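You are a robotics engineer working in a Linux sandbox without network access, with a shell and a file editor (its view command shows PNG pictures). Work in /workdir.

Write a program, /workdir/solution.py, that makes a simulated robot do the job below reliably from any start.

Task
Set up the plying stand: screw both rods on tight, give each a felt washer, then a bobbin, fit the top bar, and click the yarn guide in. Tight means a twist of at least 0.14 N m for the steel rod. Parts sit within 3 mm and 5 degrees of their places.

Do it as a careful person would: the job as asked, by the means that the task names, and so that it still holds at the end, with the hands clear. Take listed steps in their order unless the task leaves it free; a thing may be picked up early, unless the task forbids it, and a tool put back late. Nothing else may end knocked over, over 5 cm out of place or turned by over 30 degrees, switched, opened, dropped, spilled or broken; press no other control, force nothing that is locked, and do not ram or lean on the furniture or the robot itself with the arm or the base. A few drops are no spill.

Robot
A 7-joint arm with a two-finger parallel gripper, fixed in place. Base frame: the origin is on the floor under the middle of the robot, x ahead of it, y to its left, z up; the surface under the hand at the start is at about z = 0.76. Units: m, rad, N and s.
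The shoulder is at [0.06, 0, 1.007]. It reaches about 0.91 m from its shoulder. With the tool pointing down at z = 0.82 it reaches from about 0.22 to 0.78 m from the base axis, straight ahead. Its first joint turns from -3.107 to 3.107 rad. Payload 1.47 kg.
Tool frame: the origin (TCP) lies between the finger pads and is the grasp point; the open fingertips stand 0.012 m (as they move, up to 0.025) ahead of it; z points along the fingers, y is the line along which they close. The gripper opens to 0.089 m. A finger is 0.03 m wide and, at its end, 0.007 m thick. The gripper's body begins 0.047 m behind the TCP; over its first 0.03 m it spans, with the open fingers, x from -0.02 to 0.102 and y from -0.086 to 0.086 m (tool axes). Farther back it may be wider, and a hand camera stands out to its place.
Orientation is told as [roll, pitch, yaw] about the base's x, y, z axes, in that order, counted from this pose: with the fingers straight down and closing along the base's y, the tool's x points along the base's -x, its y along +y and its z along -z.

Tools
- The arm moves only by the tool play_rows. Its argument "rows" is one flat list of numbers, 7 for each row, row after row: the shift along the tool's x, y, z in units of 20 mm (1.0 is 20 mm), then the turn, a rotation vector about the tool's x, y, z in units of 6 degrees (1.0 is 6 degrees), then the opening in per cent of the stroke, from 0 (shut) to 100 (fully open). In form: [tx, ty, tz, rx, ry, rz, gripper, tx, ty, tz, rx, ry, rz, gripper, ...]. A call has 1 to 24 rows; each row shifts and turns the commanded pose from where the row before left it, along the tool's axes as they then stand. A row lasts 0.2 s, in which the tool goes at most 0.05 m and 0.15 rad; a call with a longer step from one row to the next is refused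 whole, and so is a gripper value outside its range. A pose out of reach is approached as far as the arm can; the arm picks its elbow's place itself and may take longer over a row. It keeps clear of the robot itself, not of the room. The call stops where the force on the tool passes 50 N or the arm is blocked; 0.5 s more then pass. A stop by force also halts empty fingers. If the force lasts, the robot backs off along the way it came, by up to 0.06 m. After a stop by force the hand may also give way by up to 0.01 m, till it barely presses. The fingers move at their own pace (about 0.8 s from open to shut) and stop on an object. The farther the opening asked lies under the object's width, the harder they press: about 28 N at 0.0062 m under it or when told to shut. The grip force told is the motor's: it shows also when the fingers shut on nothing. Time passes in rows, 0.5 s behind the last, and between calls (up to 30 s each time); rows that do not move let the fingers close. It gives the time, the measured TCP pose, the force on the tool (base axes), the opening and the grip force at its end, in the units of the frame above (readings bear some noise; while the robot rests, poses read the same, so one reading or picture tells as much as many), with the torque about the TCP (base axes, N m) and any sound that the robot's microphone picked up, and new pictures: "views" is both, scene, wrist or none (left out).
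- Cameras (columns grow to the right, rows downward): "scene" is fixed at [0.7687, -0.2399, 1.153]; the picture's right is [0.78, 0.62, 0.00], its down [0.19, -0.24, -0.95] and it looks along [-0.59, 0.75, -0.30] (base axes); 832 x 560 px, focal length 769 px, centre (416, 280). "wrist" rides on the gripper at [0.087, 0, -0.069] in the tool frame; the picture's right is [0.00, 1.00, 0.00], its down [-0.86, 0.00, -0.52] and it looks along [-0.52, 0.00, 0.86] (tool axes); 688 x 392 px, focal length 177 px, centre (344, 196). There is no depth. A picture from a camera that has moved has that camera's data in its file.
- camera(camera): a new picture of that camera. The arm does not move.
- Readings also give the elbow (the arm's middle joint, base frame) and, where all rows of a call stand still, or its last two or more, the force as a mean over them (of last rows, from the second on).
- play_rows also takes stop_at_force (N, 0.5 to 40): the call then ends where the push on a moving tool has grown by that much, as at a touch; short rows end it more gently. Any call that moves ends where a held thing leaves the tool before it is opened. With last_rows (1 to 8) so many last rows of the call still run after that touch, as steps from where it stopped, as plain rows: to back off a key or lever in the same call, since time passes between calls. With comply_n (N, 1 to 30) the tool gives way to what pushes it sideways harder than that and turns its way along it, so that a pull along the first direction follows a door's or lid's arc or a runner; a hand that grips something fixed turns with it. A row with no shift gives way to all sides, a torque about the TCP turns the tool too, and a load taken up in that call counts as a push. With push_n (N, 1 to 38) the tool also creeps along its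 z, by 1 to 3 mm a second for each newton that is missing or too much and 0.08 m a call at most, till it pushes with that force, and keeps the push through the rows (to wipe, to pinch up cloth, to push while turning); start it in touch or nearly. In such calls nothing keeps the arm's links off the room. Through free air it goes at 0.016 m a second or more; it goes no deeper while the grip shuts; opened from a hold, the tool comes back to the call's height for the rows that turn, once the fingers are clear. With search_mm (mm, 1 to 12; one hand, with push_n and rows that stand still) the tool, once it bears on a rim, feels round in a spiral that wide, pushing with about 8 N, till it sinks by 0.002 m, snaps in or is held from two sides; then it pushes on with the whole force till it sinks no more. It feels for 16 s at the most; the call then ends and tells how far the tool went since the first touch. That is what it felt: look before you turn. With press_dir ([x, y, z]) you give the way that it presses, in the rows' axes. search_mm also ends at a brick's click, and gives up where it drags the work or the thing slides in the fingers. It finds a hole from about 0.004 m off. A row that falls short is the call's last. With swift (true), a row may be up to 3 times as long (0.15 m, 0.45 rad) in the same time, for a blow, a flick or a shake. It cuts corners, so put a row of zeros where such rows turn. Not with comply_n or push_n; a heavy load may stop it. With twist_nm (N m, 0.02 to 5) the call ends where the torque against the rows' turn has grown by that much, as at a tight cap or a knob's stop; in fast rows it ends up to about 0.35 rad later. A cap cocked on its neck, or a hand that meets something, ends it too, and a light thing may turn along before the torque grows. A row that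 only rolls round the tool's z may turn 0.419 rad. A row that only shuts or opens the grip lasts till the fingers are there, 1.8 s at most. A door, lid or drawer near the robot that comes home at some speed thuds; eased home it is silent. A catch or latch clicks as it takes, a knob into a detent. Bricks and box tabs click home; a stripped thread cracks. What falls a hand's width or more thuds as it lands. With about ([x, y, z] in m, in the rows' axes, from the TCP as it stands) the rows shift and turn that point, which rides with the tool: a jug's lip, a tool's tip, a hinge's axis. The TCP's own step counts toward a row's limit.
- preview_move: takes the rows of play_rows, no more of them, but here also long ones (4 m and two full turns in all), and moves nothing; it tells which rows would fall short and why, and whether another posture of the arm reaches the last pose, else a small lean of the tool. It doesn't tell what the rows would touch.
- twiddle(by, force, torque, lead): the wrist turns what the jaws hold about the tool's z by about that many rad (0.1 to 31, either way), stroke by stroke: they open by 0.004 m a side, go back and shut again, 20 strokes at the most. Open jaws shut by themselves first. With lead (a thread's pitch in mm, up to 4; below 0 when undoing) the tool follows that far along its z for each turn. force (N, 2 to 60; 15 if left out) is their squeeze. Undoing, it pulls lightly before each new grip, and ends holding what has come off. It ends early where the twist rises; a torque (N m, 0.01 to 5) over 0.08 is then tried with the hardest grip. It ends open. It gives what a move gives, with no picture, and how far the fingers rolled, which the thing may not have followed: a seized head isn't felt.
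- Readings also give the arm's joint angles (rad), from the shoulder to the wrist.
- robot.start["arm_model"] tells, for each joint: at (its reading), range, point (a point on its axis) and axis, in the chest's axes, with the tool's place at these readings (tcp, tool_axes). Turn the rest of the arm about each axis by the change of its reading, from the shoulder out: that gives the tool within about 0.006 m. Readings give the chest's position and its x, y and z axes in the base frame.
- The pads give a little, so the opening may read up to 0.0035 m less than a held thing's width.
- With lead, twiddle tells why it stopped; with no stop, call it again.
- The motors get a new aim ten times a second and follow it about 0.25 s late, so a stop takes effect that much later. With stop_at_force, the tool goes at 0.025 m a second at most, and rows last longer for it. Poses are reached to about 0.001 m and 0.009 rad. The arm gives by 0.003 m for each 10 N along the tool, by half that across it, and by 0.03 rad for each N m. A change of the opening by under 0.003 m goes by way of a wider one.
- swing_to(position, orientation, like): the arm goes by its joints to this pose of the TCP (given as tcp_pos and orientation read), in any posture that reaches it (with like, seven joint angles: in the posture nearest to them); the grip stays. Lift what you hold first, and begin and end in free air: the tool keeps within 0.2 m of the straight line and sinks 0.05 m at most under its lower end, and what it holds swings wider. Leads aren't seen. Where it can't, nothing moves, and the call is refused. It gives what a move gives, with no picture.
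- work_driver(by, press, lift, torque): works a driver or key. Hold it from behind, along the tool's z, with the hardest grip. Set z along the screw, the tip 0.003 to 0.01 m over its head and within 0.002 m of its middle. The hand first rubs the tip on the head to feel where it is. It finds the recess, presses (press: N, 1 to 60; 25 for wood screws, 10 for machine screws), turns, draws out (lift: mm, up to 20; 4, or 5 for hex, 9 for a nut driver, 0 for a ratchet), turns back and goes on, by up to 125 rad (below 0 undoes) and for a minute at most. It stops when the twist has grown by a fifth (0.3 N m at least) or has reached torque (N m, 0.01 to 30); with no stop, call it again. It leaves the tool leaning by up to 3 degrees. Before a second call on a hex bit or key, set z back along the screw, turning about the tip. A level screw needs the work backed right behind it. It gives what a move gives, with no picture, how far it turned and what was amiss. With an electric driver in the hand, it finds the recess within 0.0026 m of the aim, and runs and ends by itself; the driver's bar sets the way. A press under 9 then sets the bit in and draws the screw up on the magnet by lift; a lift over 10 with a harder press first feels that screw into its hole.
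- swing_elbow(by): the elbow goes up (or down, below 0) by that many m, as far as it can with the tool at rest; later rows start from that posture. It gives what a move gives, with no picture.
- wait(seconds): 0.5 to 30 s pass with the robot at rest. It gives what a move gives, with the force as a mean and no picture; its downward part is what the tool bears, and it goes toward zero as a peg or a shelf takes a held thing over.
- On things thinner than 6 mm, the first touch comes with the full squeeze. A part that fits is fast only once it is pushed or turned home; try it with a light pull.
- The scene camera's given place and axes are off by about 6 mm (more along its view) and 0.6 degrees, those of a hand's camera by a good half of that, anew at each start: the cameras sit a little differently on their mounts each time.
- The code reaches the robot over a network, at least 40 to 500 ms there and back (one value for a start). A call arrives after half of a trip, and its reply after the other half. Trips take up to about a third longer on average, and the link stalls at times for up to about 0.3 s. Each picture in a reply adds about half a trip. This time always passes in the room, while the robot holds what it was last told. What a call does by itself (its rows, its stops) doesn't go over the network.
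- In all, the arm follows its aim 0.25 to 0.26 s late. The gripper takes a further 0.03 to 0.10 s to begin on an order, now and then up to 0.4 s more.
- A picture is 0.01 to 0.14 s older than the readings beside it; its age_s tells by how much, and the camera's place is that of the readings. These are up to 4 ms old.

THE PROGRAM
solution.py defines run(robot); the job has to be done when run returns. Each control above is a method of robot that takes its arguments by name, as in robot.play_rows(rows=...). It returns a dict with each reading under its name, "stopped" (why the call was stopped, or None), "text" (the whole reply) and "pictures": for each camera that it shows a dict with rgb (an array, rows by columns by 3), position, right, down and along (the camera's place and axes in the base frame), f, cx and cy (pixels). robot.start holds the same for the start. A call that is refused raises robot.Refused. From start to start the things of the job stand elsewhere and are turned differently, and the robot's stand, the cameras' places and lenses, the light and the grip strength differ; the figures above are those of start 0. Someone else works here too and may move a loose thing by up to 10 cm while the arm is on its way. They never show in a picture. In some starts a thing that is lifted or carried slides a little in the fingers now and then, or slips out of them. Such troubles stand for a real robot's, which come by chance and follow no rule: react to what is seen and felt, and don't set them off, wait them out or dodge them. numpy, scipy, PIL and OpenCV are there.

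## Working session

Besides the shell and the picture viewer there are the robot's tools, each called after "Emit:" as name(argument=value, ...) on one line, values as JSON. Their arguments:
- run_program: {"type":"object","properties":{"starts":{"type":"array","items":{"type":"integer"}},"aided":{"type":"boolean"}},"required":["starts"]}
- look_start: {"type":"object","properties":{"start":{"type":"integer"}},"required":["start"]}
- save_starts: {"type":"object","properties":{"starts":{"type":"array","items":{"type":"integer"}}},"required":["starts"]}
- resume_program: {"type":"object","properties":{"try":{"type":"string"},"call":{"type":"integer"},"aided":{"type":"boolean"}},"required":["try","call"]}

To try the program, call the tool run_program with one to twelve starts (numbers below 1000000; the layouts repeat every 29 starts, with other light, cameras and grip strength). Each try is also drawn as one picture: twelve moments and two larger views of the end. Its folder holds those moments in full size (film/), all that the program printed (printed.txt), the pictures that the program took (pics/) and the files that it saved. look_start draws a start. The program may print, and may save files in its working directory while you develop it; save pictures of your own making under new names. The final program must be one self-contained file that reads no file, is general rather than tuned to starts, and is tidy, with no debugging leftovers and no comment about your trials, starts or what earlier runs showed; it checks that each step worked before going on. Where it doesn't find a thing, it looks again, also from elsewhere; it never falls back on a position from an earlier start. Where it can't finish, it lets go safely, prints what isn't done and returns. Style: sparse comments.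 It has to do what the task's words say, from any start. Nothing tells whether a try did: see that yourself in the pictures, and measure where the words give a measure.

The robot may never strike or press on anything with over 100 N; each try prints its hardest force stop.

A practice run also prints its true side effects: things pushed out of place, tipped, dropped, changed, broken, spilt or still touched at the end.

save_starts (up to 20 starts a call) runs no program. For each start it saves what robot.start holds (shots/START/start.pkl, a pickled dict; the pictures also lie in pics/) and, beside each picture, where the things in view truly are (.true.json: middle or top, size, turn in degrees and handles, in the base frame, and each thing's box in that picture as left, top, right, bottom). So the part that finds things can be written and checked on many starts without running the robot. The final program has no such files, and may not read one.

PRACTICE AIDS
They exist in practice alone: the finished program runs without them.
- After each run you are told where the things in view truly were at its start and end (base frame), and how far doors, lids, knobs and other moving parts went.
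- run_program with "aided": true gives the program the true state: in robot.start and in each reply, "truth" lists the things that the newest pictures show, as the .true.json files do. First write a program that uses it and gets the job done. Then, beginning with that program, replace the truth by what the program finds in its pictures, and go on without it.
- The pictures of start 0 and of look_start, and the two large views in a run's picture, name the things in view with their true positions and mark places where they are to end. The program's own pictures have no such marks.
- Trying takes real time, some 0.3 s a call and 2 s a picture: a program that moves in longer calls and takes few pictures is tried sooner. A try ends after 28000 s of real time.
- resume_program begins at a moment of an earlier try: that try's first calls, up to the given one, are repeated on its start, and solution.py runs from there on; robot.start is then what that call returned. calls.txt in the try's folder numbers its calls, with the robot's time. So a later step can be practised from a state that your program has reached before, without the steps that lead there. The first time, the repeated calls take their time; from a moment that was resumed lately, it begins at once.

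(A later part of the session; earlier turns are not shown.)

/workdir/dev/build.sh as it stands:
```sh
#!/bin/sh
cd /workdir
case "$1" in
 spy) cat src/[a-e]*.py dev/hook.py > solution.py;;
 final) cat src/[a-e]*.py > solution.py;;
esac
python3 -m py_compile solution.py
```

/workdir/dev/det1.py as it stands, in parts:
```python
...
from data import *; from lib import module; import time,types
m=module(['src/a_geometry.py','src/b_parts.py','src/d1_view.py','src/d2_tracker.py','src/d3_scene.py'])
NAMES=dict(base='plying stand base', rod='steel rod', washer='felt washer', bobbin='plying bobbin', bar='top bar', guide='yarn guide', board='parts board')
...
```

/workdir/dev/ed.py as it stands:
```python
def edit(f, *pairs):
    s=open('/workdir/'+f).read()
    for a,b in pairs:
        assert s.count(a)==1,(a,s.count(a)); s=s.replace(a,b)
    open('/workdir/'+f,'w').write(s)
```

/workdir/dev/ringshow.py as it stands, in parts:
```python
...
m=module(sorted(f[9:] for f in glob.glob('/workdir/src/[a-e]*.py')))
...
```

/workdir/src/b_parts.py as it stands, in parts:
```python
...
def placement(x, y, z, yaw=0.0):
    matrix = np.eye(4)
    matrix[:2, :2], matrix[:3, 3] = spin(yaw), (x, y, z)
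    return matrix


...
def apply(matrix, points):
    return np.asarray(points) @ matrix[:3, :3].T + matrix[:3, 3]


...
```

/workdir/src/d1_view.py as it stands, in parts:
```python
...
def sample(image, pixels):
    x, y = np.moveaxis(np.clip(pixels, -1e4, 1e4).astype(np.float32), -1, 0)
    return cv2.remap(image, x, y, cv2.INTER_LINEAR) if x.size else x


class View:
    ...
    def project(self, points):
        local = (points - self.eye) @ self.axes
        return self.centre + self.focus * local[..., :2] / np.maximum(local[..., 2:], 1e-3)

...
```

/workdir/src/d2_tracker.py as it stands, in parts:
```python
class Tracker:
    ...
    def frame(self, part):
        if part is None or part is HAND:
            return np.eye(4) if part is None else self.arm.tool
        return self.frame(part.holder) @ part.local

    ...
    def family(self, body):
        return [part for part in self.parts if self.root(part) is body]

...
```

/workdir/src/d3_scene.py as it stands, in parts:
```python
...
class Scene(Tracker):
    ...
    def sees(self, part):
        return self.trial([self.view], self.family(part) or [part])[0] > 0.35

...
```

View /workdir/v/ov.png

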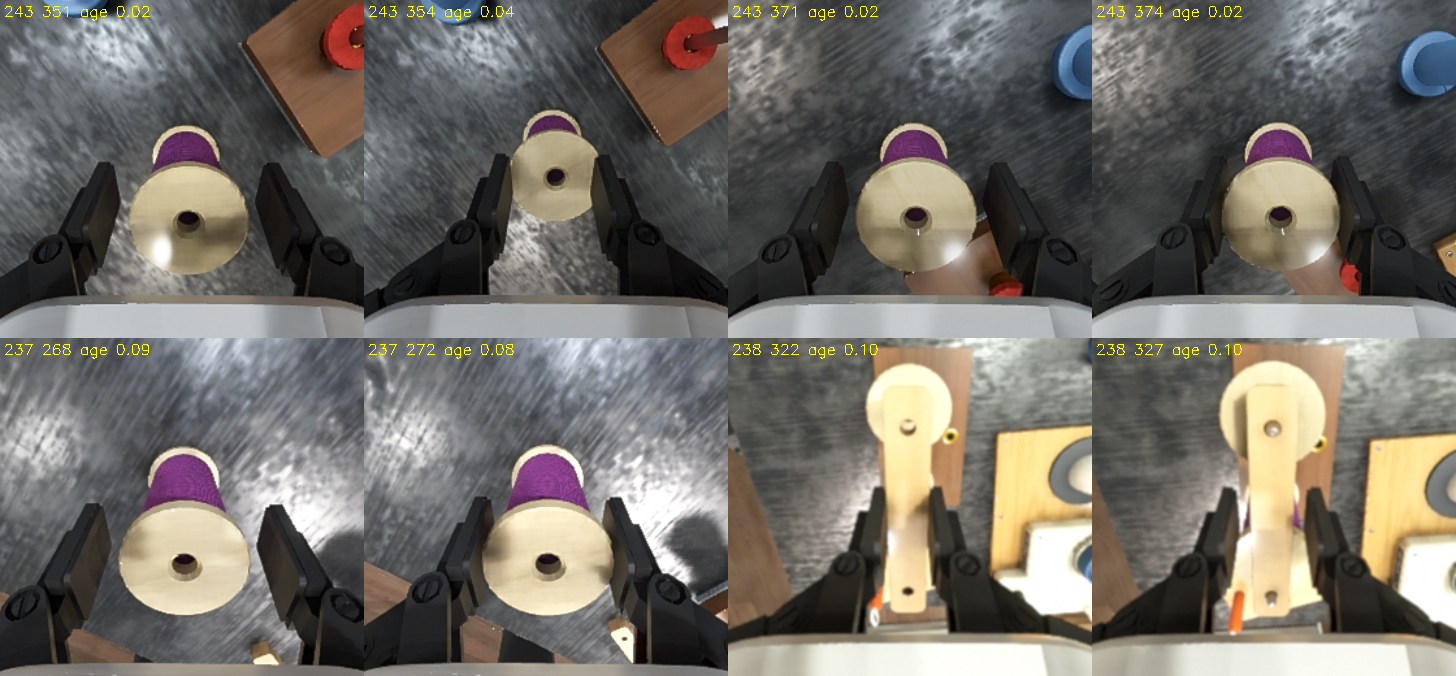

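```bash
cd /workdir; python3 - <<'EOF'
import sys; sys.path[:0]=['dev']
from ed import edit
edit('src/d3_scene.py',("self.family(part) or [part])[0] > 0.35","self.family(part) or [part])[0] > 0.3"))
EOF
grep -n "sees(" src/*.py; dev/build.sh spy
```

```text
src/d3_scene.py:241:    def sees(self, part):
src/e2_job.py:144:        if not scene.sees(part):
```

Emit:
run_program(starts=[248,249,250,251,252,253,254,255,256,257,258,259])

```text
start 248: the program ran to its end; ended at 629 s after 333 calls; force stops 0; side effects: none; picture: runs/040_start248/film.png
truly, at the start (base frame, m): plying stand base middle [0.498, 0.377, 0.779], turned -108.0 degrees; felt washer middle [0.611, 0.258, 0.789], turned -52.0 degrees; plying bobbin middle [0.192, 0.576, 0.81], turned -131.0 degrees; felt washer middle [0.653, 0.204, 0.789], turned -52.0 degrees; plying bobbin middle [0.375, 0.526, 0.81], turned 148.0 degrees; top bar middle [0.282, 0.358, 0.767], turned -44.0 degrees; steel rod middle [0.661, 0.291, 0.856], turned -52.0 degrees; steel rod middle [0.698, 0.244, 0.856], turned -52.0 degrees; yarn guide middle [0.584, 0.194, 0.81], turned -52.0 degrees
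truly, at the end (base frame, m): plying stand base middle [0.498, 0.377, 0.779], turned -108.0 degrees; plying bobbin middle [0.497, 0.324, 0.861], turned -52.0 degrees; plying bobbin middle [0.528, 0.42, 0.861], turned 90.0 degrees; top bar middle [0.513, 0.372, 0.931], turned 72.0 degrees; steel rod middle [0.528, 0.42, 0.867], turned 159.0 degrees; steel rod middle [0.498, 0.325, 0.867], turned 104.0 degrees; yarn guide middle [0.463, 0.388, 0.821], turned 72.0 degrees; parts board middle [0.632, 0.231, 0.775], turned -52.0 degrees
truly, parts that move: ball winder crank turns from 0 (shut) to 360 (open) degrees: 0 at the start, 0 to 0 on the way, 0 at the end; ball winder chuck turns from 0 (shut) to 360 (open) degrees: 0 at the start, 0 to 0 on the way, 0 at the end; ball winder guide arm turns from 0 (shut) to 75 (open) degrees: 0 at the start, 0 to 0 on the way, 0 at the end
The plying stand is set up.

start 249: the program ran to its end; ended at 816 s after 407 calls; force stops 0; side effects: none; picture: runs/040_start249/film.png
truly, at the start (base frame, m): plying stand base middle [0.425, 0.34, 0.779], turned 31.0 degrees; felt washer middle [0.632, 0.217, 0.789], turned -32.0 degrees; plying bobbin middle [0.266, 0.457, 0.81], turned -69.0 degrees; felt washer middle [0.691, 0.18, 0.789], turned -32.0 degrees; plying bobbin middle [0.616, 0.323, 0.81], turned 141.0 degrees; top bar middle [0.543, 0.511, 0.767], turned -51.0 degrees; steel rod middle [0.668, 0.265, 0.856], turned -32.0 degrees; steel rod middle [0.719, 0.233, 0.856], turned -32.0 degrees; yarn guide middle [0.63, 0.147, 0.81], turned -32.0 degrees; parts board middle [0.662, 0.198, 0.775], turned -32.0 degrees
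truly, at the end (base frame, m): plying stand base middle [0.425, 0.34, 0.779], turned 31.0 degrees; felt washer middle [0.46, 0.38, 0.808], turned -33.0 degrees; plying bobbin middle [0.374, 0.328, 0.861], turned 22.0 degrees; felt washer middle [0.373, 0.328, 0.808], turned -38.0 degrees; plying bobbin middle [0.46, 0.379, 0.861], turned -146.0 degrees; top bar middle [0.417, 0.353, 0.931], turned 31.0 degrees; steel rod middle [0.46, 0.379, 0.867], turned 172.0 degrees; steel rod middle [0.374, 0.328, 0.867], turned 140.0 degrees; yarn guide middle [0.443, 0.309, 0.821], turned -137.0 degrees; parts board middle [0.662, 0.198, 0.775], turned -32.0 degrees; ball winder crank middle [0.799, 0.276, 0.823], turned to 0.0 degrees (shut 0.0, open 360.0)
truly, parts that move: ball winder crank turns from 0 (shut) to 360 (open) degrees: 0 at the start, 0 to 0 on the way, 0 at the end; ball winder chuck turns from 0 (shut) to 360 (open) degrees: 0 at the start, 0 to 0 on the way, 0 at the end; ball winder guide arm turns from 0 (shut) to 75 (open) degrees: 0 at the start, 0 to 0 on the way, 0 at the end
Trouble with the top bar: the bar has slipped.
The plying stand is set up.

start 250: the program ran to its end; ended at 666 s after 345 calls; force stops 0; side effects: none; picture: runs/040_start250/film.png
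truly, at the start (base frame, m): plying stand base middle [0.435, 0.502, 0.779], turned -102.0 degrees; felt washer middle [0.522, 0.379, 0.789], turned -43.0 degrees; plying bobbin middle [0.274, 0.556, 0.81], turned 30.0 degrees; felt washer middle [0.573, 0.332, 0.789], turned -43.0 degrees; plying bobbin middle [0.379, 0.695, 0.81], turned -170.0 degrees; top bar middle [0.18, 0.73, 0.767], turned -106.0 degrees; steel rod middle [0.566, 0.42, 0.856], turned -43.0 degrees; steel rod middle [0.61, 0.379, 0.856], turned -43.0 degrees; yarn guide middle [0.506, 0.312, 0.81], turned -43.0 degrees; parts board middle [0.547, 0.356, 0.775], turned -43.0 degrees; ball winder crank middle [0.693, 0.453, 0.823], turned to 0.0 degrees (shut 0.0, open 360.0)
truly, at the end (base frame, m): plying stand base middle [0.436, 0.502, 0.779], turned -102.0 degrees; felt washer middle [0.461, 0.547, 0.808], turned 90.0 degrees; plying bobbin middle [0.461, 0.547, 0.861], turned 119.0 degrees; felt washer middle [0.44, 0.45, 0.808], turned 55.0 degrees; plying bobbin middle [0.441, 0.449, 0.861], turned -91.0 degrees; top bar middle [0.451, 0.498, 0.931], turned -102.0 degrees; steel rod middle [0.462, 0.548, 0.867], turned 140.0 degrees; steel rod middle [0.44, 0.45, 0.867], turned 81.0 degrees; yarn guide middle [0.4, 0.51, 0.821], turned 78.0 degrees; parts board middle [0.547, 0.355, 0.775], turned -43.0 degrees
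truly, parts that move: ball winder crank turns from 0 (shut) to 360 (open) degrees: 0 at the start, 0 to 0 on the way, 0 at the end; ball winder chuck turns from 0 (shut) to 360 (open) degrees: 0 at the start, 0 to 0 on the way, 0 at the end; ball winder guide arm turns from 0 (shut) to 75 (open) degrees: 0 at the start, 0 to 0 on the way, 0 at the end
The plying stand is set up.

start 251: the program ran to its end; ended at 691 s after 331 calls; force stops 0; side effects: none; picture: runs/040_start251/film.png
truly, at the start (base frame, m): plying stand base middle [0.454, 0.497, 0.779], turned 105.0 degrees; felt washer middle [0.543, 0.257, 0.789], turned -53.0 degrees; plying bobbin middle [0.359, 0.318, 0.81], turned -2.0 degrees; felt washer middle [0.585, 0.202, 0.789], turned -53.0 degrees; plying bobbin middle [0.254, 0.42, 0.81], turned 81.0 degrees; top bar middle [0.313, 0.643, 0.767], turned -39.0 degrees; steel rod middle [0.594, 0.289, 0.856], turned -53.0 degrees; steel rod middle [0.63, 0.241, 0.856], turned -53.0 degrees; yarn guide middle [0.516, 0.194, 0.81], turned -53.0 degrees; parts board middle [0.564, 0.23, 0.775], turned -53.0 degrees; ball winder crank middle [0.728, 0.347, 0.823], turned to 0.0 degrees (shut 0.0, open 360.0); ball winder core middle [0.473, 0.714, 0.807], turned -45.0 degrees
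truly, at the end (base frame, m): plying stand base middle [0.452, 0.496, 0.779], turned 105.0 degrees; plying bobbin middle [0.424, 0.54, 0.861], turned 153.0 degrees; plying bobbin middle [0.45, 0.443, 0.861], turned 178.0 degrees; top bar middle [0.438, 0.492, 0.931], turned 105.0 degrees; steel rod middle [0.424, 0.54, 0.867], turned 28.0 degrees; steel rod middle [0.45, 0.444, 0.867], turned 27.0 degrees; yarn guide middle [0.487, 0.506, 0.821], turned -75.0 degrees; parts board middle [0.564, 0.23, 0.775], turned -53.0 degrees; ball winder crank middle [0.728, 0.347, 0.823], turned to 0.0 degrees (shut 0.0, open 360.0)
truly, parts that move: ball winder crank turns from 0 (shut) to 360 (open) degrees: 0 at the start, 0 to 0 on the way, 0 at the end; ball winder chuck turns from 0 (shut) to 360 (open) degrees: 0 at the start, 0 to 0 on the way, 0 at the end; ball winder guide arm turns from 0 (shut) to 75 (open) degrees: 0 at the start, 0 to 0 on the way, 0 at the end
The plying stand is set up.

start 252: the program ran to its end; ended at 614 s after 339 calls; force stops 0; side effects: none; picture: runs/040_start252/film.png
truly, at the start (base frame, m): plying stand base middle [0.448, 0.438, 0.779], turned -68.0 degrees; felt washer middle [0.539, 0.229, 0.789], turned -40.0 degrees; plying bobbin middle [0.283, 0.37, 0.81], turned 51.0 degrees; felt washer middle [0.591, 0.184, 0.789], turned -40.0 degrees; plying bobbin middle [0.303, 0.609, 0.81], turned -100.0 degrees; top bar middle [0.24, 0.489, 0.767], turned 83.0 degrees; steel rod middle [0.581, 0.272, 0.856], turned -40.0 degrees; steel rod middle [0.627, 0.233, 0.856], turned -40.0 degrees; yarn guide middle [0.526, 0.161, 0.81], turned -40.0 degrees; parts board middle [0.565, 0.206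, 0.775], turned -40.0 degrees; ball winder crank middle [0.728, 0.347, 0.823], turned to 0.0 degrees (shut 0.0, open 360.0)
truly, at the end (base frame, m): plying stand base middle [0.448, 0.438, 0.779], turned -69.0 degrees; plying bobbin middle [0.445, 0.49, 0.861], turned 137.0 degrees; plying bobbin middle [0.481, 0.398, 0.861], turned -105.0 degrees; top bar middle [0.463, 0.444, 0.931], turned -69.0 degrees; steel rod middle [0.445, 0.49, 0.867], turned -139.0 degrees; steel rod middle [0.481, 0.397, 0.867], turned 36.0 degrees; yarn guide middle [0.415, 0.425, 0.821], turned 111.0 degrees; parts board middle [0.565, 0.206, 0.775], turned -40.0 degrees; ball winder crank middle [0.728, 0.347, 0.823], turned to 0.0 degrees (shut 0.0, open 360.0)
truly, parts that move: ball winder crank turns from 0 (shut) to 360 (open) degrees: 0 at the start, 0 to 0 on the way, 0 at the end; ball winder chuck turns from 0 (shut) to 360 (open) degrees: 0 at the start, 0 to 0 on the way, 0 at the end; ball winder guide arm turns from 0 (shut) to 75 (open) degrees: 0 at the start, 0 to 0 on the way, 0 at the end
The plying stand is set up.

start 253: the program ran to its end; ended at 814 s after 386 calls; force stops 0; side effects: none; picture: runs/040_start253/film.png
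truly, at the start (base frame, m): plying stand base middle [0.613, 0.384, 0.779], turned -123.0 degrees; felt washer middle [0.695, 0.258, 0.789], turned -47.0 degrees; plying bobbin middle [0.405, 0.41, 0.81], turned -166.0 degrees; felt washer middle [0.742, 0.207, 0.789], turned -47.0 degrees; plying bobbin middle [0.48, 0.494, 0.81], turned -74.0 degrees; top bar middle [0.26, 0.569, 0.767], turned -47.0 degrees; steel rod middle [0.742, 0.295, 0.856], turned -47.0 degrees; steel rod middle [0.783, 0.252, 0.856], turned -47.0 degrees; yarn guide middle [0.675, 0.192, 0.81], turned -47.0 degrees
truly, at the end (base frame, m): plying stand base middle [0.613, 0.384, 0.779], turned -124.0 degrees; plying bobbin middle [0.654, 0.416, 0.861], turned -82.0 degrees; plying bobbin middle [0.598, 0.333, 0.861], turned 28.0 degrees; top bar middle [0.625, 0.374, 0.931], turned 56.0 degrees; steel rod middle [0.654, 0.416, 0.867], turned 47.0 degrees; steel rod middle [0.598, 0.333, 0.867], turned 111.0 degrees; yarn guide middle [0.583, 0.404, 0.821], turned 56.0 degrees; parts board middle [0.718, 0.232, 0.775], turned -47.0 degrees
truly, parts that move: ball winder crank turns from 0 (shut) to 360 (open) degrees: 0 at the start, 0 to 0 on the way, 0 at the end; ball winder chuck turns from 0 (shut) to 360 (open) degrees: 0 at the start, 0 to 0 on the way, 0 at the end; ball winder guide arm turns from 0 (shut) to 75 (open) degrees: 0 at the start, 0 to 0 on the way, 0 at the end
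The plying stand is set up.

start 254: the program ran to its end; ended at 609 s after 344 calls; force stops 0; side effects: none; picture: runs/040_start254/film.png
truly, at the start (base frame, m): plying stand base middle [0.409, 0.435, 0.779], turned -136.0 degrees; felt washer middle [0.466, 0.309, 0.789], turned -61.0 degrees; plying bobbin middle [0.335, 0.559, 0.81], turned 149.0 degrees; felt washer middle [0.499, 0.249, 0.789], turned -61.0 degrees; plying bobbin middle [0.264, 0.329, 0.81], turned -22.0 degrees; top bar middle [0.155, 0.608, 0.767], turned 98.0 degrees; steel rod middle [0.521, 0.334, 0.856], turned -61.0 degrees; steel rod middle [0.55, 0.282, 0.856], turned -61.0 degrees; yarn guide middle [0.43, 0.25, 0.81], turned -61.0 degrees; parts board middle [0.483, 0.279, 0.775], turned -61.0 degrees
truly, at the end (base frame, m): plying stand base middle [0.41, 0.434, 0.779], turned -138.0 degrees; plying bobbin middle [0.383, 0.387, 0.861], turned 60.0 degrees; plying bobbin middle [0.457, 0.456, 0.861], turned 29.0 degrees; top bar middle [0.421, 0.423, 0.931], turned 43.0 degrees; steel rod middle [0.383, 0.388, 0.867], turned -15.0 degrees; steel rod middle [0.457, 0.455, 0.867], turned -17.0 degrees; yarn guide middle [0.385, 0.46, 0.821], turned 42.0 degrees; parts board middle [0.483, 0.279, 0.775], turned -61.0 degrees; ball winder crank middle [0.693, 0.311, 0.823], turned to 0.0 degrees (shut 0.0, open 360.0); ball winder core middle [0.438, 0.679, 0.807], turned -45.0 degrees
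truly, parts that move: ball winder crank turns from 0 (shut) to 360 (open) degrees: 0 at the start, 0 to 0 on the way, 0 at the end; ball winder chuck turns from 0 (shut) to 360 (open) degrees: 0 at the start, 0 to 0 on the way, 0 at the end; ball winder guide arm turns from 0 (shut) to 75 (open) degrees: 0 at the start, 0 to 0 on the way, 0 at the end
The plying stand is set up.

start 255: the program ran to its end; ended at 682 s after 358 calls; force stops 0; side effects: none; picture: runs/040_start255/film.png
truly, at the start (base frame, m): plying stand base middle [0.473, 0.34, 0.779], turned 78.0 degrees; felt washer middle [0.604, 0.228, 0.789], turned -33.0 degrees; plying bobbin middle [0.287, 0.538, 0.81], turned 135.0 degrees; felt washer middle [0.662, 0.191, 0.789], turned -33.0 degrees; plying bobbin middle [0.376, 0.515, 0.81], turned -40.0 degrees; top bar middle [0.188, 0.501, 0.767], turned -70.0 degrees; steel rod middle [0.641, 0.276, 0.856], turned -33.0 degrees; steel rod middle [0.691, 0.244, 0.856], turned -33.0 degrees; yarn guide middle [0.6, 0.159, 0.81], turned -33.0 degrees
truly, at the end (base frame, m): plying stand base middle [0.472, 0.34, 0.779], turned 78.0 degrees; felt washer middle [0.467, 0.393, 0.808], turned -21.0 degrees; plying bobbin middle [0.446, 0.294, 0.861], turned -47.0 degrees; plying bobbin middle [0.467, 0.393, 0.861], turned -30.0 degrees; top bar middle [0.457, 0.344, 0.931], turned -102.0 degrees; steel rod middle [0.467, 0.393, 0.867], turned -151.0 degrees; steel rod middle [0.446, 0.295, 0.867], turned 148.0 degrees; yarn guide middle [0.508, 0.333, 0.821], turned -112.0 degrees; parts board middle [0.633, 0.21, 0.775], turned -33.0 degrees
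truly, parts that move: ball winder crank turns from 0 (shut) to 360 (open) degrees: 0 at the start, 0 to 0 on the way, 0 at the end; ball winder chuck turns from 0 (shut) to 360 (open) degrees: 0 at the start, 0 to 0 on the way, 0 at the end; ball winder guide arm turns from 0 (shut) to 75 (open) degrees: 0 at the start, 0 to 0 on the way, 0 at the end
Trouble with the top bar: the bar has slipped.
The plying stand is set up.

start 256: the program ran to its end; ended at 657 s after 335 calls; force stops 0; side effects: none; picture: runs/040_start256/film.png
truly, at the start (base frame, m): plying stand base middle [0.413, 0.333, 0.779], turned -175.0 degrees; felt washer middle [0.593, 0.244, 0.789], turned -65.0 degrees; plying bobbin middle [0.506, 0.492, 0.81], turned -95.0 degrees; felt washer middle [0.621, 0.181, 0.789], turned -65.0 degrees; plying bobbin middle [0.399, 0.544, 0.81], turned -116.0 degrees; top bar middle [0.198, 0.605, 0.767], turned -50.0 degrees; steel rod middle [0.649, 0.265, 0.856], turned -65.0 degrees; steel rod middle [0.674, 0.21, 0.856], turned -65.0 degrees; yarn guide middle [0.552, 0.187, 0.81], turned -65.0 degrees; parts board middle [0.607, 0.212, 0.775], turned -65.0 degrees
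truly, at the end (base frame, m): plying stand base middle [0.413, 0.333, 0.779], turned -175.0 degrees; plying bobbin middle [0.364, 0.312, 0.861], turned -143.0 degrees; felt washer middle [0.364, 0.313, 0.808], turned 27.0 degrees; plying bobbin middle [0.463, 0.321, 0.861], turned 50.0 degrees; top bar middle [0.414, 0.316, 0.931], turned -175.0 degrees; steel rod middle [0.464, 0.322, 0.867], turned 158.0 degrees; steel rod middle [0.364, 0.312, 0.867], turned 19.0 degrees; yarn guide middle [0.409, 0.369, 0.821], turned 5.0 degrees; parts board middle [0.607, 0.212, 0.775], turned -65.0 degrees
truly, parts that move: ball winder crank turns from 0 (shut) to 360 (open) degrees: 0 at the start, 0 to 0 on the way, 0 at the end; ball winder chuck turns from 0 (shut) to 360 (open) degrees: 0 at the start, 0 to 0 on the way, 0 at the end; ball winder guide arm turns from 0 (shut) to 75 (open) degrees: 0 at the start, 0 to 0 on the way, 0 at the end
The plying stand is set up.

start 257: the program ran to its end; ended at 559 s after 330 calls; force stops 0; side effects: none; picture: runs/040_start257/film.png
truly, at the start (base frame, m): plying stand base middle [0.444, 0.401, 0.779], turned 38.0 degrees; felt washer middle [0.542, 0.346, 0.789], turned -44.0 degrees; plying bobbin middle [0.502, 0.577, 0.81], turned 145.0 degrees; felt washer middle [0.591, 0.298, 0.789], turned -44.0 degrees; plying bobbin middle [0.327, 0.525, 0.81], turned -54.0 degrees; top bar middle [0.206, 0.749, 0.767], turned -127.0 degrees; steel rod middle [0.586, 0.386, 0.856], turned -44.0 degrees; steel rod middle [0.63, 0.345, 0.856], turned -44.0 degrees; yarn guide middle [0.525, 0.278, 0.81], turned -44.0 degrees; parts board middle [0.566, 0.322, 0.775], turned -44.0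 degrees
truly, at the end (base frame, m): plying stand base middle [0.444, 0.401, 0.779], turned 38.0 degrees; plying bobbin middle [0.394, 0.383, 0.861], turned -138.0 degrees; plying bobbin middle [0.473, 0.445, 0.861], turned 170.0 degrees; top bar middle [0.434, 0.415, 0.931], turned -142.0 degrees; steel rod middle [0.473, 0.444, 0.867], turned 169.0 degrees; steel rod middle [0.394, 0.383, 0.867], turned 155.0 degrees; yarn guide middle [0.466, 0.373, 0.821], turned -137.0 degrees; parts board middle [0.566, 0.322, 0.775], turned -44.0 degrees; ball winder crank middle [0.728, 0.417, 0.823], turned to 0.0 degrees (shut 0.0, open 360.0)
truly, parts that move: ball winder crank turns from 0 (shut) to 360 (open) degrees: 0 at the start, 0 to 0 on the way, 0 at the end; ball winder chuck turns from 0 (shut) to 360 (open) degrees: 0 at the start, 0 to 0 on the way, 0 at the end; ball winder guide arm turns from 0 (shut) to 75 (open) degrees: 0 at the start, 0 to 0 on the way, 0 at the end
The plying stand is set up.

start 258: the program ran to its end; ended at 993 s after 435 calls; force stops 0; side effects: none; picture: runs/040_start258/film.png
truly, at the start (base frame, m): plying stand base middle [0.563, 0.487, 0.779], turned 132.0 degrees; felt washer middle [0.51, 0.289, 0.789], turned -39.0 degrees; plying bobbin middle [0.41, 0.399, 0.81], turned 88.0 degrees; felt washer middle [0.563, 0.245, 0.789], turned -39.0 degrees; plying bobbin middle [0.384, 0.548, 0.81], turned -34.0 degrees; top bar middle [0.222, 0.616, 0.767], turned -134.0 degrees; steel rod middle [0.551, 0.333, 0.856], turned -39.0 degrees; steel rod middle [0.598, 0.295, 0.856], turned -39.0 degrees; yarn guide middle [0.499, 0.221, 0.81], turned -39.0 degrees; parts board middle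 [0.536, 0.267, 0.775], turned -39.0 degrees
truly, at the end (base frame, m): plying stand base middle [0.561, 0.485, 0.779], turned 132.0 degrees; felt washer middle [0.516, 0.513, 0.808], turned 105.0 degrees; plying bobbin middle [0.516, 0.511, 0.861], turned 143.0 degrees; plying bobbin middle [0.582, 0.437, 0.861], turned 32.0 degrees; top bar middle [0.549, 0.474, 0.931], turned 132.0 degrees; steel rod middle [0.516, 0.512, 0.867], turned -18.0 degrees; steel rod middle [0.582, 0.437, 0.867], turned 157.0 degrees; yarn guide middle [0.588, 0.509, 0.821], turned -41.0 degrees; parts board middle [0.536, 0.267, 0.775], turned -39.0 degrees
truly, parts that move: ball winder crank turns from 0 (shut) to 360 (open) degrees: 0 at the start, 0 to 0 on the way, 0 at the end; ball winder chuck turns from 0 (shut) to 360 (open) degrees: 0 at the start, 0 to 0 on the way, 0 at the end; ball winder guide arm turns from 0 (shut) to 75 (open) degrees: 0 at the start, 0 to 0 on the way, 0 at the end
Trouble with a bobbin: the bobbin has been moved.
The plying stand is set up.

start 259: the program ran to its end; ended at 707 s after 374 calls; force stops 0; side effects: none; picture: runs/040_start259/film.png
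truly, at the start (base frame, m): plying stand base middle [0.456, 0.519, 0.779], turned 25.0 degrees; felt washer middle [0.596, 0.291, 0.789], turned -52.0 degrees; plying bobbin middle [0.262, 0.612, 0.81], turned -59.0 degrees; felt washer middle [0.639, 0.237, 0.789], turned -52.0 degrees; plying bobbin middle [0.568, 0.42, 0.81], turned -173.0 degrees; top bar middle [0.231, 0.537, 0.767], turned -49.0 degrees; steel rod middle [0.645, 0.325, 0.856], turned -52.0 degrees; steel rod middle [0.683, 0.278, 0.856], turned -52.0 degrees; yarn guide middle [0.57, 0.227, 0.81], turned -52.0 degrees; parts board middle [0.617, 0.264, 0.775], turned -52.0 degrees
truly, at the end (base frame, m): plying stand base middle [0.456, 0.519, 0.779], turned 25.0 degrees; plying bobbin middle [0.404, 0.513, 0.861], turned -79.0 degrees; plying bobbin middle [0.495, 0.555, 0.861], turned 154.0 degrees; top bar middle [0.448, 0.534, 0.931], turned -155.0 degrees; steel rod middle [0.494, 0.555, 0.867], turned 107.0 degrees; steel rod middle [0.404, 0.513, 0.867], turned 137.0 degrees; yarn guide middle [0.471, 0.486, 0.821], turned -155.0 degrees; parts board middle [0.617, 0.264, 0.775], turned -51.0 degrees; ball winder crank middle [0.763, 0.382, 0.823], turned to 0.0 degrees (shut 0.0, open 360.0)
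truly, parts that move: ball winder crank turns from 0 (shut) to 360 (open) degrees: 0 at the start, 0 to 0 on the way, 0 at the end; ball winder chuck turns from 0 (shut) to 360 (open) degrees: 0 at the start, 0 to 0 on the way, 0 at the end; ball winder guide arm turns from 0 (shut) to 75 (open) degrees: 0 at the start, 0 to 0 on the way, 0 at the end
The plying stand is set up.
```

```bash
cd /workdir; export OMP_NUM_THREADS=1; python3 dev/tight2.py 040; cat > dev/ringeval.py <<'EOF'
import sys,numpy as np,cv2
sys.path[:0]=['/workdir/dev']
from ringshow import m,D
from scipy import ndimage
def scores(view,frame,R=.0085,r=.002,H=.0815,sat=8,outer=1.,sig=.7,slack=1.5,turns=np.radians(np.arange(-30,31,2))):
    a=np.linspace(0,2*np.pi,48,endpoint=False); out=[]
    t=np.arange(-slack,slack+.01,.5); shifts=np.stack(np.meshgrid(t,t),-1).reshape(-1,1,2)
    img=cv2.GaussianBlur(view.image,(0,0),sig) if sig else view.image
    for turn in turns:
        P=m.apply(frame@m.placement(0,0,H,turn),np.column_stack([0*a,R*np.cos(a),R*np.sin(a)]))
        px=view.project(P); n=(np.roll(px,1,0)-np.roll(px,-1,0))[:,::-1]*(1,-1); n/=np.linalg.norm(n,axis=1,keepdims=True); n*=np.sign(np.sum(n*(px-px.mean(0))))
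        w=r*view.focus/((P-view.eye)@view.axes[:,2])[:,None]; s=0
        for side,k in ((-1,1),(1,outer)):
            best=[]
            for swell in (-.5,0,.5):
                e=px+(side*w+swell)*n+shifts; g=np.linalg.norm(m.sample(img,e+.7*n)-m.sample(img,e-.7*n),axis=-1); best.append((g/(g+sat)).mean(1))
            s=s+k*np.max(best,0)
        out.append(s.max())
    return np.degrees(turns),np.array(out)
def hidden(d): return d['stack']=='present' and abs(np.degrees(d['pose'][5])-10)<3
S=[d for d in D if abs(d['off'])<26 and not hidden(d)]
def report(show=False,**k):
    E=[]; runs={}
    for d in S:
        t,s=scores(d['view'],d['frame'],**k); E.append(t[s.argmax()]-d['off'])
        if d['stack']=='present': runs.setdefault((d['run'],round(d['off']/4)),[]).append((s,d['off']))
    E=np.array(E); R=np.array([(t[sum(s for s,_ in v).argmax()],v[0][1]) for v in runs.values()]); e=R[:,0]-R[:,1]
    print(k,'pics n%d med %.1f rms %.1f >4: %.2f'%(len(E),np.median(abs(E)),np.sqrt(np.mean(E**2)),np.mean(abs(E)>4.5)),'| runs n%d rms %.1f >4: %d'%(len(e),np.sqrt(np.mean(e**2)),np.sum(abs(e)>4.5)))
    if show: print([(round(a),round(b)) for a,b in R if abs(b)>3 or abs(a)>3])
if __name__=='__main__':
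    print(sorted({(round(np.degrees(d['pose'][5])/5)*5) for d in D}))
    report(True); report(outer=0); report(outer=.5); report(sat=20); report(sat=50); report(sat=3); report(sig=0); report(R=.0087); report(r=.0018); report(slack=2.5)
EOF
python3 dev/ringeval.py
```

```text
040_start248 [(20, 1, '|28N'), (19, 1, '|28N')]
040_start249 [(21, 2, '|28N'), (18, 1, '|28N')]
040_start250 [(21, 1, '|28N'), (17, 1, '|28N')]
040_start251 [(17, 1, '|28N'), (19, 1, '|28N')]
040_start252 [(21, 1, '|28N'), (18, 1, '|28N')]
040_start253 [(17, 1, '|27N'), (19, 1, '|27N')]
040_start254 [(17, 1, '|24N'), (19, 1, '|23N')]
040_start255 [(17, 1, '|25N'), (18, 1, '|25N')]
040_start256 [(21, 1, '|28N'), (17, 1, '|28N')]
040_start257 [(19, 1, '|28N'), (20, 1, '|28N')]
040_start258 [(22, 1, '|28N'), (21, 1, '|28N')]
040_start259 [(18, 1, '|28N'), (18, 1, '|28N')]
[-15, -10, -5, 10, 20]
{} pics n162 med 3.8 rms 10.3 >4: 0.34 | runs n24 rms 6.0 >4: 7
[(-12, 0), (-4, -10), (-4, 0), (-20, 0), (-4, 0), (6, 0), (12, 14), (-6, 0), (4, 0), (-4, 0), (-4, 0), (-6, -6), (12, 18), (-8, 1)]
{'outer': 0} pics n162 med 3.1 rms 8.4 >4: 0.28 | runs n24 rms 5.4 >4: 4
{'outer': 0.5} pics n162 med 2.4 rms 8.7 >4: 0.28 | runs n24 rms 5.5 >4: 4
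{'sat': 20} pics n162 med 2.5 rms 10.4 >4: 0.31 | runs n24 rms 5.4 >4: 3
{'sat': 50} pics n162 med 2.2 rms 10.7 >4: 0.35 | runs n24 rms 5.2 >4: 4
{'sat': 3} pics n162 med 3.9 rms 10.0 >4: 0.40 | runs n24 rms 7.2 >4: 10
{'sig': 0} pics n162 med 2.4 rms 10.0 >4: 0.31 | runs n24 rms 4.7 >4: 2
{'R': 0.0087} pics n162 med 3.8 rms 10.1 >4: 0.43 | runs n24 rms 5.9 >4: 5
{'r': 0.0018} pics n162 med 3.8 rms 10.4 >4: 0.38 | runs n24 rms 6.0 >4: 6
{'slack': 2.5} pics n162 med 3.7 rms 9.4 >4: 0.30 | runs n24 rms 6.1 >4: 7
```

```bash
cd /workdir; ls; ls dev; wc -l src/*.py; cat dev/build.sh; cat dev/ringeval.py
```

```text
__pycache__
crop.py
dev
mont.py
old
pics
runs
shots
solution.py
src
start0
summ.py
summ.txt
v
bareval.py
basemoves.py
build.sh
calib.py
data.py
det1.py
dropcache.py
dropcache0.pkl
dropcache1.pkl
dropeval.py
drops.pkl
dropset.py
dropshow.py
e1.py
e2.py
e3.py
e4.py
e5.py
e6.py
e7.py
ed.py
fake.py
falls.py
feas.py
feas2.py
feas3.py
feas4.py
feas5.py
g1.py
gmerit.py
gyaw.py
held.py
heldeval.py
heldset.py
hook.py
last.sh
lay.py
lib.py
looks.py
lying.pkl
lyingeval.py
lyingset.py
m0.py
m1.py
m2.py
margins.py
mc.py
moves.py
ov.py
plan_all.py
q3.py
rect.py
replay1.py
ringeval.py
ringpics.py
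rings.pkl
ringset.py
ringshow.py
rl.py
rodslides.py
sil.py
slides.py
strip.py
tight.py
tight2.py
tile.py
tr.py
truth.py
truthscene.py
x_awk.py
x_drop.py
x_drop2.py
x_drop3.py
x_drop4.py
x_tight.py
x_tip.py
  225 src/a_geometry.py
  170 src/b_parts.py
   84 src/c_arm.py
   95 src/d1_view.py
  160 src/d2_tracker.py
  247 src/d3_scene.py
  455 src/e1_handling.py
  261 src/e2_job.py
 1697 total
#!/bin/sh
cd /workdir
case "$1" in
 spy) cat src/[a-e]*.py dev/hook.py > solution.py;;
 final) cat src/[a-e]*.py > solution.py;;
esac
python3 -m py_compile solution.py
import sys,numpy as np,cv2
sys.path[:0]=['/workdir/dev']
from ringshow import m,D
from scipy import ndimage
def scores(view,frame,R=.0085,r=.002,H=.0815,sat=8,outer=1.,sig=.7,slack=1.5,turns=np.radians(np.arange(-30,31,2))):
    a=np.linspace(0,2*np.pi,48,endpoint=False); out=[]
    t=np.arange(-slack,slack+.01,.5); shifts=np.stack(np.meshgrid(t,t),-1).reshape(-1,1,2)
    img=cv2.GaussianBlur(view.image,(0,0),sig) if sig else view.image
    for turn in turns:
        P=m.apply(frame@m.placement(0,0,H,turn),np.column_stack([0*a,R*np.cos(a),R*np.sin(a)]))
        px=view.project(P); n=(np.roll(px,1,0)-np.roll(px,-1,0))[:,::-1]*(1,-1); n/=np.linalg.norm(n,axis=1,keepdims=True); n*=np.sign(np.sum(n*(px-px.mean(0))))
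        w=r*view.focus/((P-view.eye)@view.axes[:,2])[:,None]; s=0
        for side,k in ((-1,1),(1,outer)):
            best=[]
            for swell in (-.5,0,.5):
                e=px+(side*w+swell)*n+shifts; g=np.linalg.norm(m.sample(img,e+.7*n)-m.sample(img,e-.7*n),axis=-1); best.append((g/(g+sat)).mean(1))
            s=s+k*np.max(best,0)
        out.append(s.max())
    return np.degrees(turns),np.array(out)
def hidden(d): return d['stack']=='present' and abs(np.degrees(d['pose'][5])-10)<3
S=[d for d in D if abs(d['off'])<26 and not hidden(d)]
def report(show=False,**k):
    E=[]; runs={}
    for d in S:
        t,s=scores(d['view'],d['frame'],**k); E.append(t[s.argmax()]-d['off'])
        if d['stack']=='present': runs.setdefault((d['run'],round(d['off']/4)),[]).append((s,d['off']))
    E=np.array(E); R=np.array([(t[sum(s for s,_ in v).argmax()],v[0][1]) for v in runs.values()]); e=R[:,0]-R[:,1]
    print(k,'pics n%d med %.1f rms %.1f >4: %.2f'%(len(E),np.median(abs(E)),np.sqrt(np.mean(E**2)),np.mean(abs(E)>4.5)),'| runs n%d rms %.1f >4: %d'%(len(e),np.sqrt(np.mean(e**2)),np.sum(abs(e)>4.5)))
    if show: print([(round(a),round(b)) for a,b in R if abs(b)>3 or abs(a)>3])
if __name__=='__main__':
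    print(sorted({(round(np.degrees(d['pose'][5])/5)*5) for d in D}))
    report(True); report(outer=0); report(outer=.5); report(sat=20); report(sat=50); report(sat=3); report(sig=0); report(R=.0087); report(r=.0018); report(slack=2.5)
```

```bash
cd /workdir; cat src/e2_job.py
```

```text
class Job(Handling):
    """The steps of setting up the stand."""

    def __init__(self, robot):
        super().__init__(robot)
        self.turned = Counter()

    def arc(self, poses, grasp, lift, without, limit):
        """The longest run of these headings that the hand can sweep clockwise, from its start."""
        runs, count = ndimage.label((self.merit(poses, grasp, lift, without) > 0.25) & (np.abs(HEADINGS) < limit))
        return max((poses[runs == run][::-1] for run in range(1, count + 1)), key=len, default=poses[:0])

    def shaft_arc(self, rod, hold):
        arc = self.arc(self.place_poses(hold, rod.goal, BASE_TOP + 0.005), SHAFT, 0.03, (rod,), 2.5)
        return arc if len(arc) and self.arm.kinematics.room(raised(self.door(arc), 0.07)) > 0.03 else arc[:0]

    def foot_arc(self, rod):
        return self.arc(self.place_poses(FOOT.hold, rod.goal, BASE_TOP), FOOT, FOOT.lift, (rod, self.scene.base), 2.9)

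    @staticmethod
    def door(arc):
        """The pose of the arc in which the hand rises most easily."""
        return arc[np.abs(swivel(arc)).argmin()]

    def sweep(self, grip, angle, sink=0.0, **options):
        """Turns the hand clockwise about the vertical through grip; gives the angle it went."""
        arm = self.arm
        start, wrist = arm.pose, arm.reply["joint angles"][6]
        upright = np.abs(start[4:]).max() < 0.02
        share = np.linspace(0, 1, 2 + int(abs(angle) / (0.13 if not upright else 0.4 if arm.opening else 0.26)))
        path = pose_for(arm.at(grip) - np.outer(share, sink * UP), grip, start[3] - angle * share, start[5], start[4])
        path[:, 4:] *= not upright
        arm.play(path, **options)
        turned = start[3] - arm.pose[3]
        return turned + TURN * np.round((arm.reply["joint angles"][6] - wrist - turned) / TURN)

    def start_thread(self, rod):
        """Sets the held rod on its stud and turns it till a light pull no longer lifts it."""
        arm, scene = self.arm, self.scene
        for attempt in range(4):
            arc = self.shaft_arc(rod, rod.local)
            if len(arc) < 10:
                raise Trouble("no room to turn the rod")
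            for _ in range(2):
                self.present(rod.goal, arc[0, 3] - yaw_of(scene.base.local))
                if abs(self.lower(rod.goal, BASE_TOP - 0.015, 3) - STUD_TOP + 0.001) < 0.003:
                    break
                scene.feel(STUD_TOP)
            if attempt > 1:
                arm.press(8)
            grip = apply(rod.local, SHAFT.height * UP)
            turned = self.sweep(grip, swivel(arc[0]) - swivel(arc[-1]), push_n=3, press_dir=arm.down)
            self.check_hold()
            if self.holds_fast():
                return turned
        raise Trouble("the rod's thread does not take")

    def holds_fast(self):
        """Whether a light pull fails to lift the held rod."""
        arm, start = self.arm, self.arm.pose[2]
        for _ in range(8):
            if not arm.shift(0.003 * UP, step=0.001, stop_at_force=7) or arm.reply["ft_force"][2] < -4.5:
                self.check_hold()
                return True
            if arm.pose[2] > start + 0.003:
                break
        return False

    def run_down(self, rod):
        """Spins the rod down by its shaft, stroke by stroke, till it bottoms."""
        arm = self.arm
        options = [(self.shaft_arc(rod, grasp.hold), grasp) for grasp in GRASPS["rod"]]
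        arc, grasp = max(options, key=lambda option: len(option[0]) * (1 if option[1].tilt else 2))
        if len(arc) < 10:
            raise Trouble("no room to turn the rod")
        self.grasp, door, angle = grasp, self.door(arc), swivel(arc[0]) - swivel(arc[-1])
        if np.linalg.norm(arm.pose[:3] - door[:3]) > 0.05:
            self.reach_round(rod, grasp, door)
        elif abs(door[5] - arm.pose[5]) > 0.05:
            self.sweep(grasp.point, swivel(arm.pose) - swivel(door))
            arm.play(between([arm.pose, door]))
        while self.turned[rod] < 9 * TURN:
            self.sweep(grasp.point, swivel(arm.pose) - swivel(arc[0]))
            arm.settle(arc[0])
            self.shut(rod)
            self.turned[rod] += self.sweep(grasp.point, angle, PITCH * angle / TURN, twist_nm=0.06)
            if arm.reply["stopped"] and self.turned[rod] > 5 * TURN:
                self.turned[rod] = np.inf
            arm.grip(grasp.opening)
        self.scene.jog(self.scene.base, 1)
        if arm.kinematics.room(raised(arm.pose, 0.07)) < 0.03:
            self.sweep(grasp.point, swivel(arm.pose) - swivel(door))

    def tighten(self, rod):
        """Twists the rod tight by its foot, where the fingers have leverage."""
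        arm, scene = self.arm, self.scene
        arc = self.foot_arc(rod)
        if len(arc) < 3:
            raise Trouble("no room to reach the rod's foot")
        arc = arc[max(0, (len(arc) - 10) // 2):][:10]
        self.grasp, best, firm = FOOT, 0, 0
        self.reach_round(rod, FOOT, arc[0])
        start, point = arm.pose, arm.at(FOOT.point)
        for _ in range(8):
            self.shut(rod)
            for _ in arc[1:]:
                self.sweep(FOOT.point, rad(5))
                twists = [arm.twist(point)]
                while np.mean(twists) > 0.9 * TIGHT and len(twists) < 5:
                    arm.rest()
                    twists.append(arm.twist(point))
                best, firm = max(best, np.mean(twists)), firm + (np.mean(twists) > 1.15 * TIGHT)
                if best > 1.3 * TIGHT or firm == 2:
                    break
            arm.grip(FOOT.opening)
            scene.jog(scene.base, 1)
            if best > 1.3 * TIGHT or firm == 2:
                return
            self.sweep(FOOT.point, wrap(arm.pose[3] - start[3]))
            arm.settle(start)
        if best < 0.8 * TIGHT:
            self.turned[rod] = 5 * TURN
            raise Trouble("the rod does not get tight")
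        if best < TIGHT:
            print(f"A rod is as tight as the grip allows, but the twist at rest read only {best:.2f} N m.")

    def fit_rod(self, rod):
        if rod.holder is not self.scene.base:
            if rod.holder is not HAND:
                self.pick(rod, lambda grasp: min(1, len(self.shaft_arc(rod, grasp.hold)) / 24))
            self.turned[rod] = self.start_thread(rod)
            self.release(rod.goal)
        if self.turned[rod] < 9 * TURN:
            self.run_down(rod)
        self.tighten(rod)

    def check_seat(self, part):
        """Looks at the part just let go; gives how far it stands over its seat."""
        scene = self.scene
        scene.loosen(part, (0, 0, 3), (1.5, 1.5, 0))
        scene.look()
        if not scene.sees(part):
            part.holder = part.local = None
            raise Trouble(f"the {part.kind} is not in its place")
        proud = scene.frame(part)[2, 3] - part.goal.height
        scene.seat(part, part.goal)
        return proud

    def fit_round(self, part, end):
        """Threads a washer or a bobbin onto a rod; end is its height where the fingers let go."""
        rods = [rod for rod in self.scene.of_kind("rod") if rod.goal.at == part.goal.at]

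        def options(grasp, hold):
            poses = self.place_poses(hold, part.goal, end)
            return poses, self.merit(poses, grasp, ROD_TOP + 0.02 - end, (part, *rods))

        if part.holder is not self.scene.base:
            self.fit(part, part.goal, end, options)
            self.release(part.goal)
        return self.check_seat(part)

    def fit_washer(self, washer):
        self.fit_round(washer, ROD_TOP - 0.06)

    def fit_bobbin(self, bobbin):
        if self.fit_round(bobbin, bobbin.goal.height - 0.002) > 0.003:
            raise Trouble("the bobbin does not sit down")

    def fit_bar(self, bar):
        def options(grasp, hold):
            rolls = rad([0, -3, 3, -6, 6, -9, 9])
            poses = self.place_poses(hold, bar.goal, ROD_SHOULDER, rad([[0], [180]]), rolls)
            return poses, self.merit(poses, grasp, 0.04, (bar,)) * 0.1 ** np.tile(np.abs(rolls) / 0.15, 2)

        self.fit(bar, bar.goal, ROD_SHOULDER - 0.002, options)
        self.release(bar.goal)
        if self.check_seat(bar) > 0.0025:
            raise Trouble("the bar does not sit down")

    def fit_guide(self, guide):
        arm, seat = self.arm, guide.goal

        def options(grasp, hold):
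            poses = self.place_poses(hold, seat, seat.height, rad([-90, 90]))
            return poses, np.tanh(3 * self.merit(poses, grasp, 0.055 if self.scene.held else 0.07, (guide,)))

        if guide.holder is seat.holder and arm.clicked:
            return
        self.fit(guide, seat, seat.height - 0.002, options)
        if not arm.clicked:
            arm.press(12)
        if not arm.clicked:
            self.scene.slide(0)
            raise Trouble("the guide does not click")
        self.release(seat)

    def plan(self):
        """Gives each part its goal, and lists what is to be done: a name, the step and its part."""
        scene, base = self.scene, self.scene.base
        rods, washers, bobbins, (bar,), (guide,) = map(scene.of_kind, ("rod", "washer", "bobbin", "bar", "guide"))
        for part in (*bobbins, bar):
            part.home = Seat(None, part.local[:2, 3], TABLE, TABLE)
        for rod, stud in zip(rods, STUDS):
            rod.goal = Seat(base, stud, BASE_TOP, STUD_TOP)
        studs = [rod.goal for rod in sorted(rods, key=lambda rod: len(self.foot_arc(rod)))]
        rods.sort(key=lambda rod: np.linalg.norm(scene.frame(rod)[:2, 3] - SHOULDER))
        for stud, rod, washer, bobbin in zip(studs, rods, washers, bobbins):
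            rod.goal = stud
            washer.goal = Seat(base, stud.at, FOOT_TOP, ROD_TOP)
            bobbin.goal = Seat(base, stud.at, FOOT_TOP + 0.006, ROD_TOP)
        bar.goal = Seat(base, np.mean(STUDS, axis=0), ROD_SHOULDER, ROD_TOP)
        guide.goal = Seat(base, SOCKET, BASE_TOP - 0.014, BASE_TOP)
        return [*[("a rod", self.fit_rod, rod) for rod in rods],
                *[("a felt washer", self.fit_washer, washer) for washer in washers],
                *[("a bobbin", self.fit_bobbin, bobbin) for bobbin in bobbins],
                ("the top bar", self.fit_bar, bar), ("the yarn guide", self.fit_guide, guide)]

    def attempt(self, step, part):
        if part.edgewise:
            self.let_go()
            self.lay_out(part, [FLANKS])
        if part.lying or part.holder is HAND and self.grasp.lean:
            self.stand_up(part)
        step(part)


def twin_first(steps):
    """The steps with a cramped part's twin taking its turn, since that may be what is in the way."""
    if len(steps) < 2 or steps[0][0] != steps[1][0]:
        return steps
    part, twin = steps[0][2], steps[1][2]
    part.goal, twin.goal = twin.goal, part.goal
    return [steps[1], steps[0], *steps[2:]]


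def run(robot):
    job = Job(robot)
    left = [("the whole stand",)]
    try:
        job.survey([part for part in job.scene.parts if part.holder is None])
        left, failures = job.plan(), 0
        while left and failures < 9:
            name, step, part = left[0]
            try:
                if failures:
                    job.recover(part, failures)
                job.attempt(step, part)
                left, failures = left[1:], 0
            except (Trouble, robot.Refused) as trouble:
                print(f"Trouble with {name}: {trouble}.")
                left, failures = twin_first(left) if isinstance(trouble, Cramped) else left, failures + 1
    except Exception as error:
        print(f"Giving up: {error}.")
    for ending in (job.put_back, job.let_go, job.withdraw):
        try:
            ending()
        except Exception as error:
            print(f"Trouble in leaving the work: {error}.")
    print("Not done: " + ", ".join(name for name, *_ in left) if left else "The plying stand is set up.")
```

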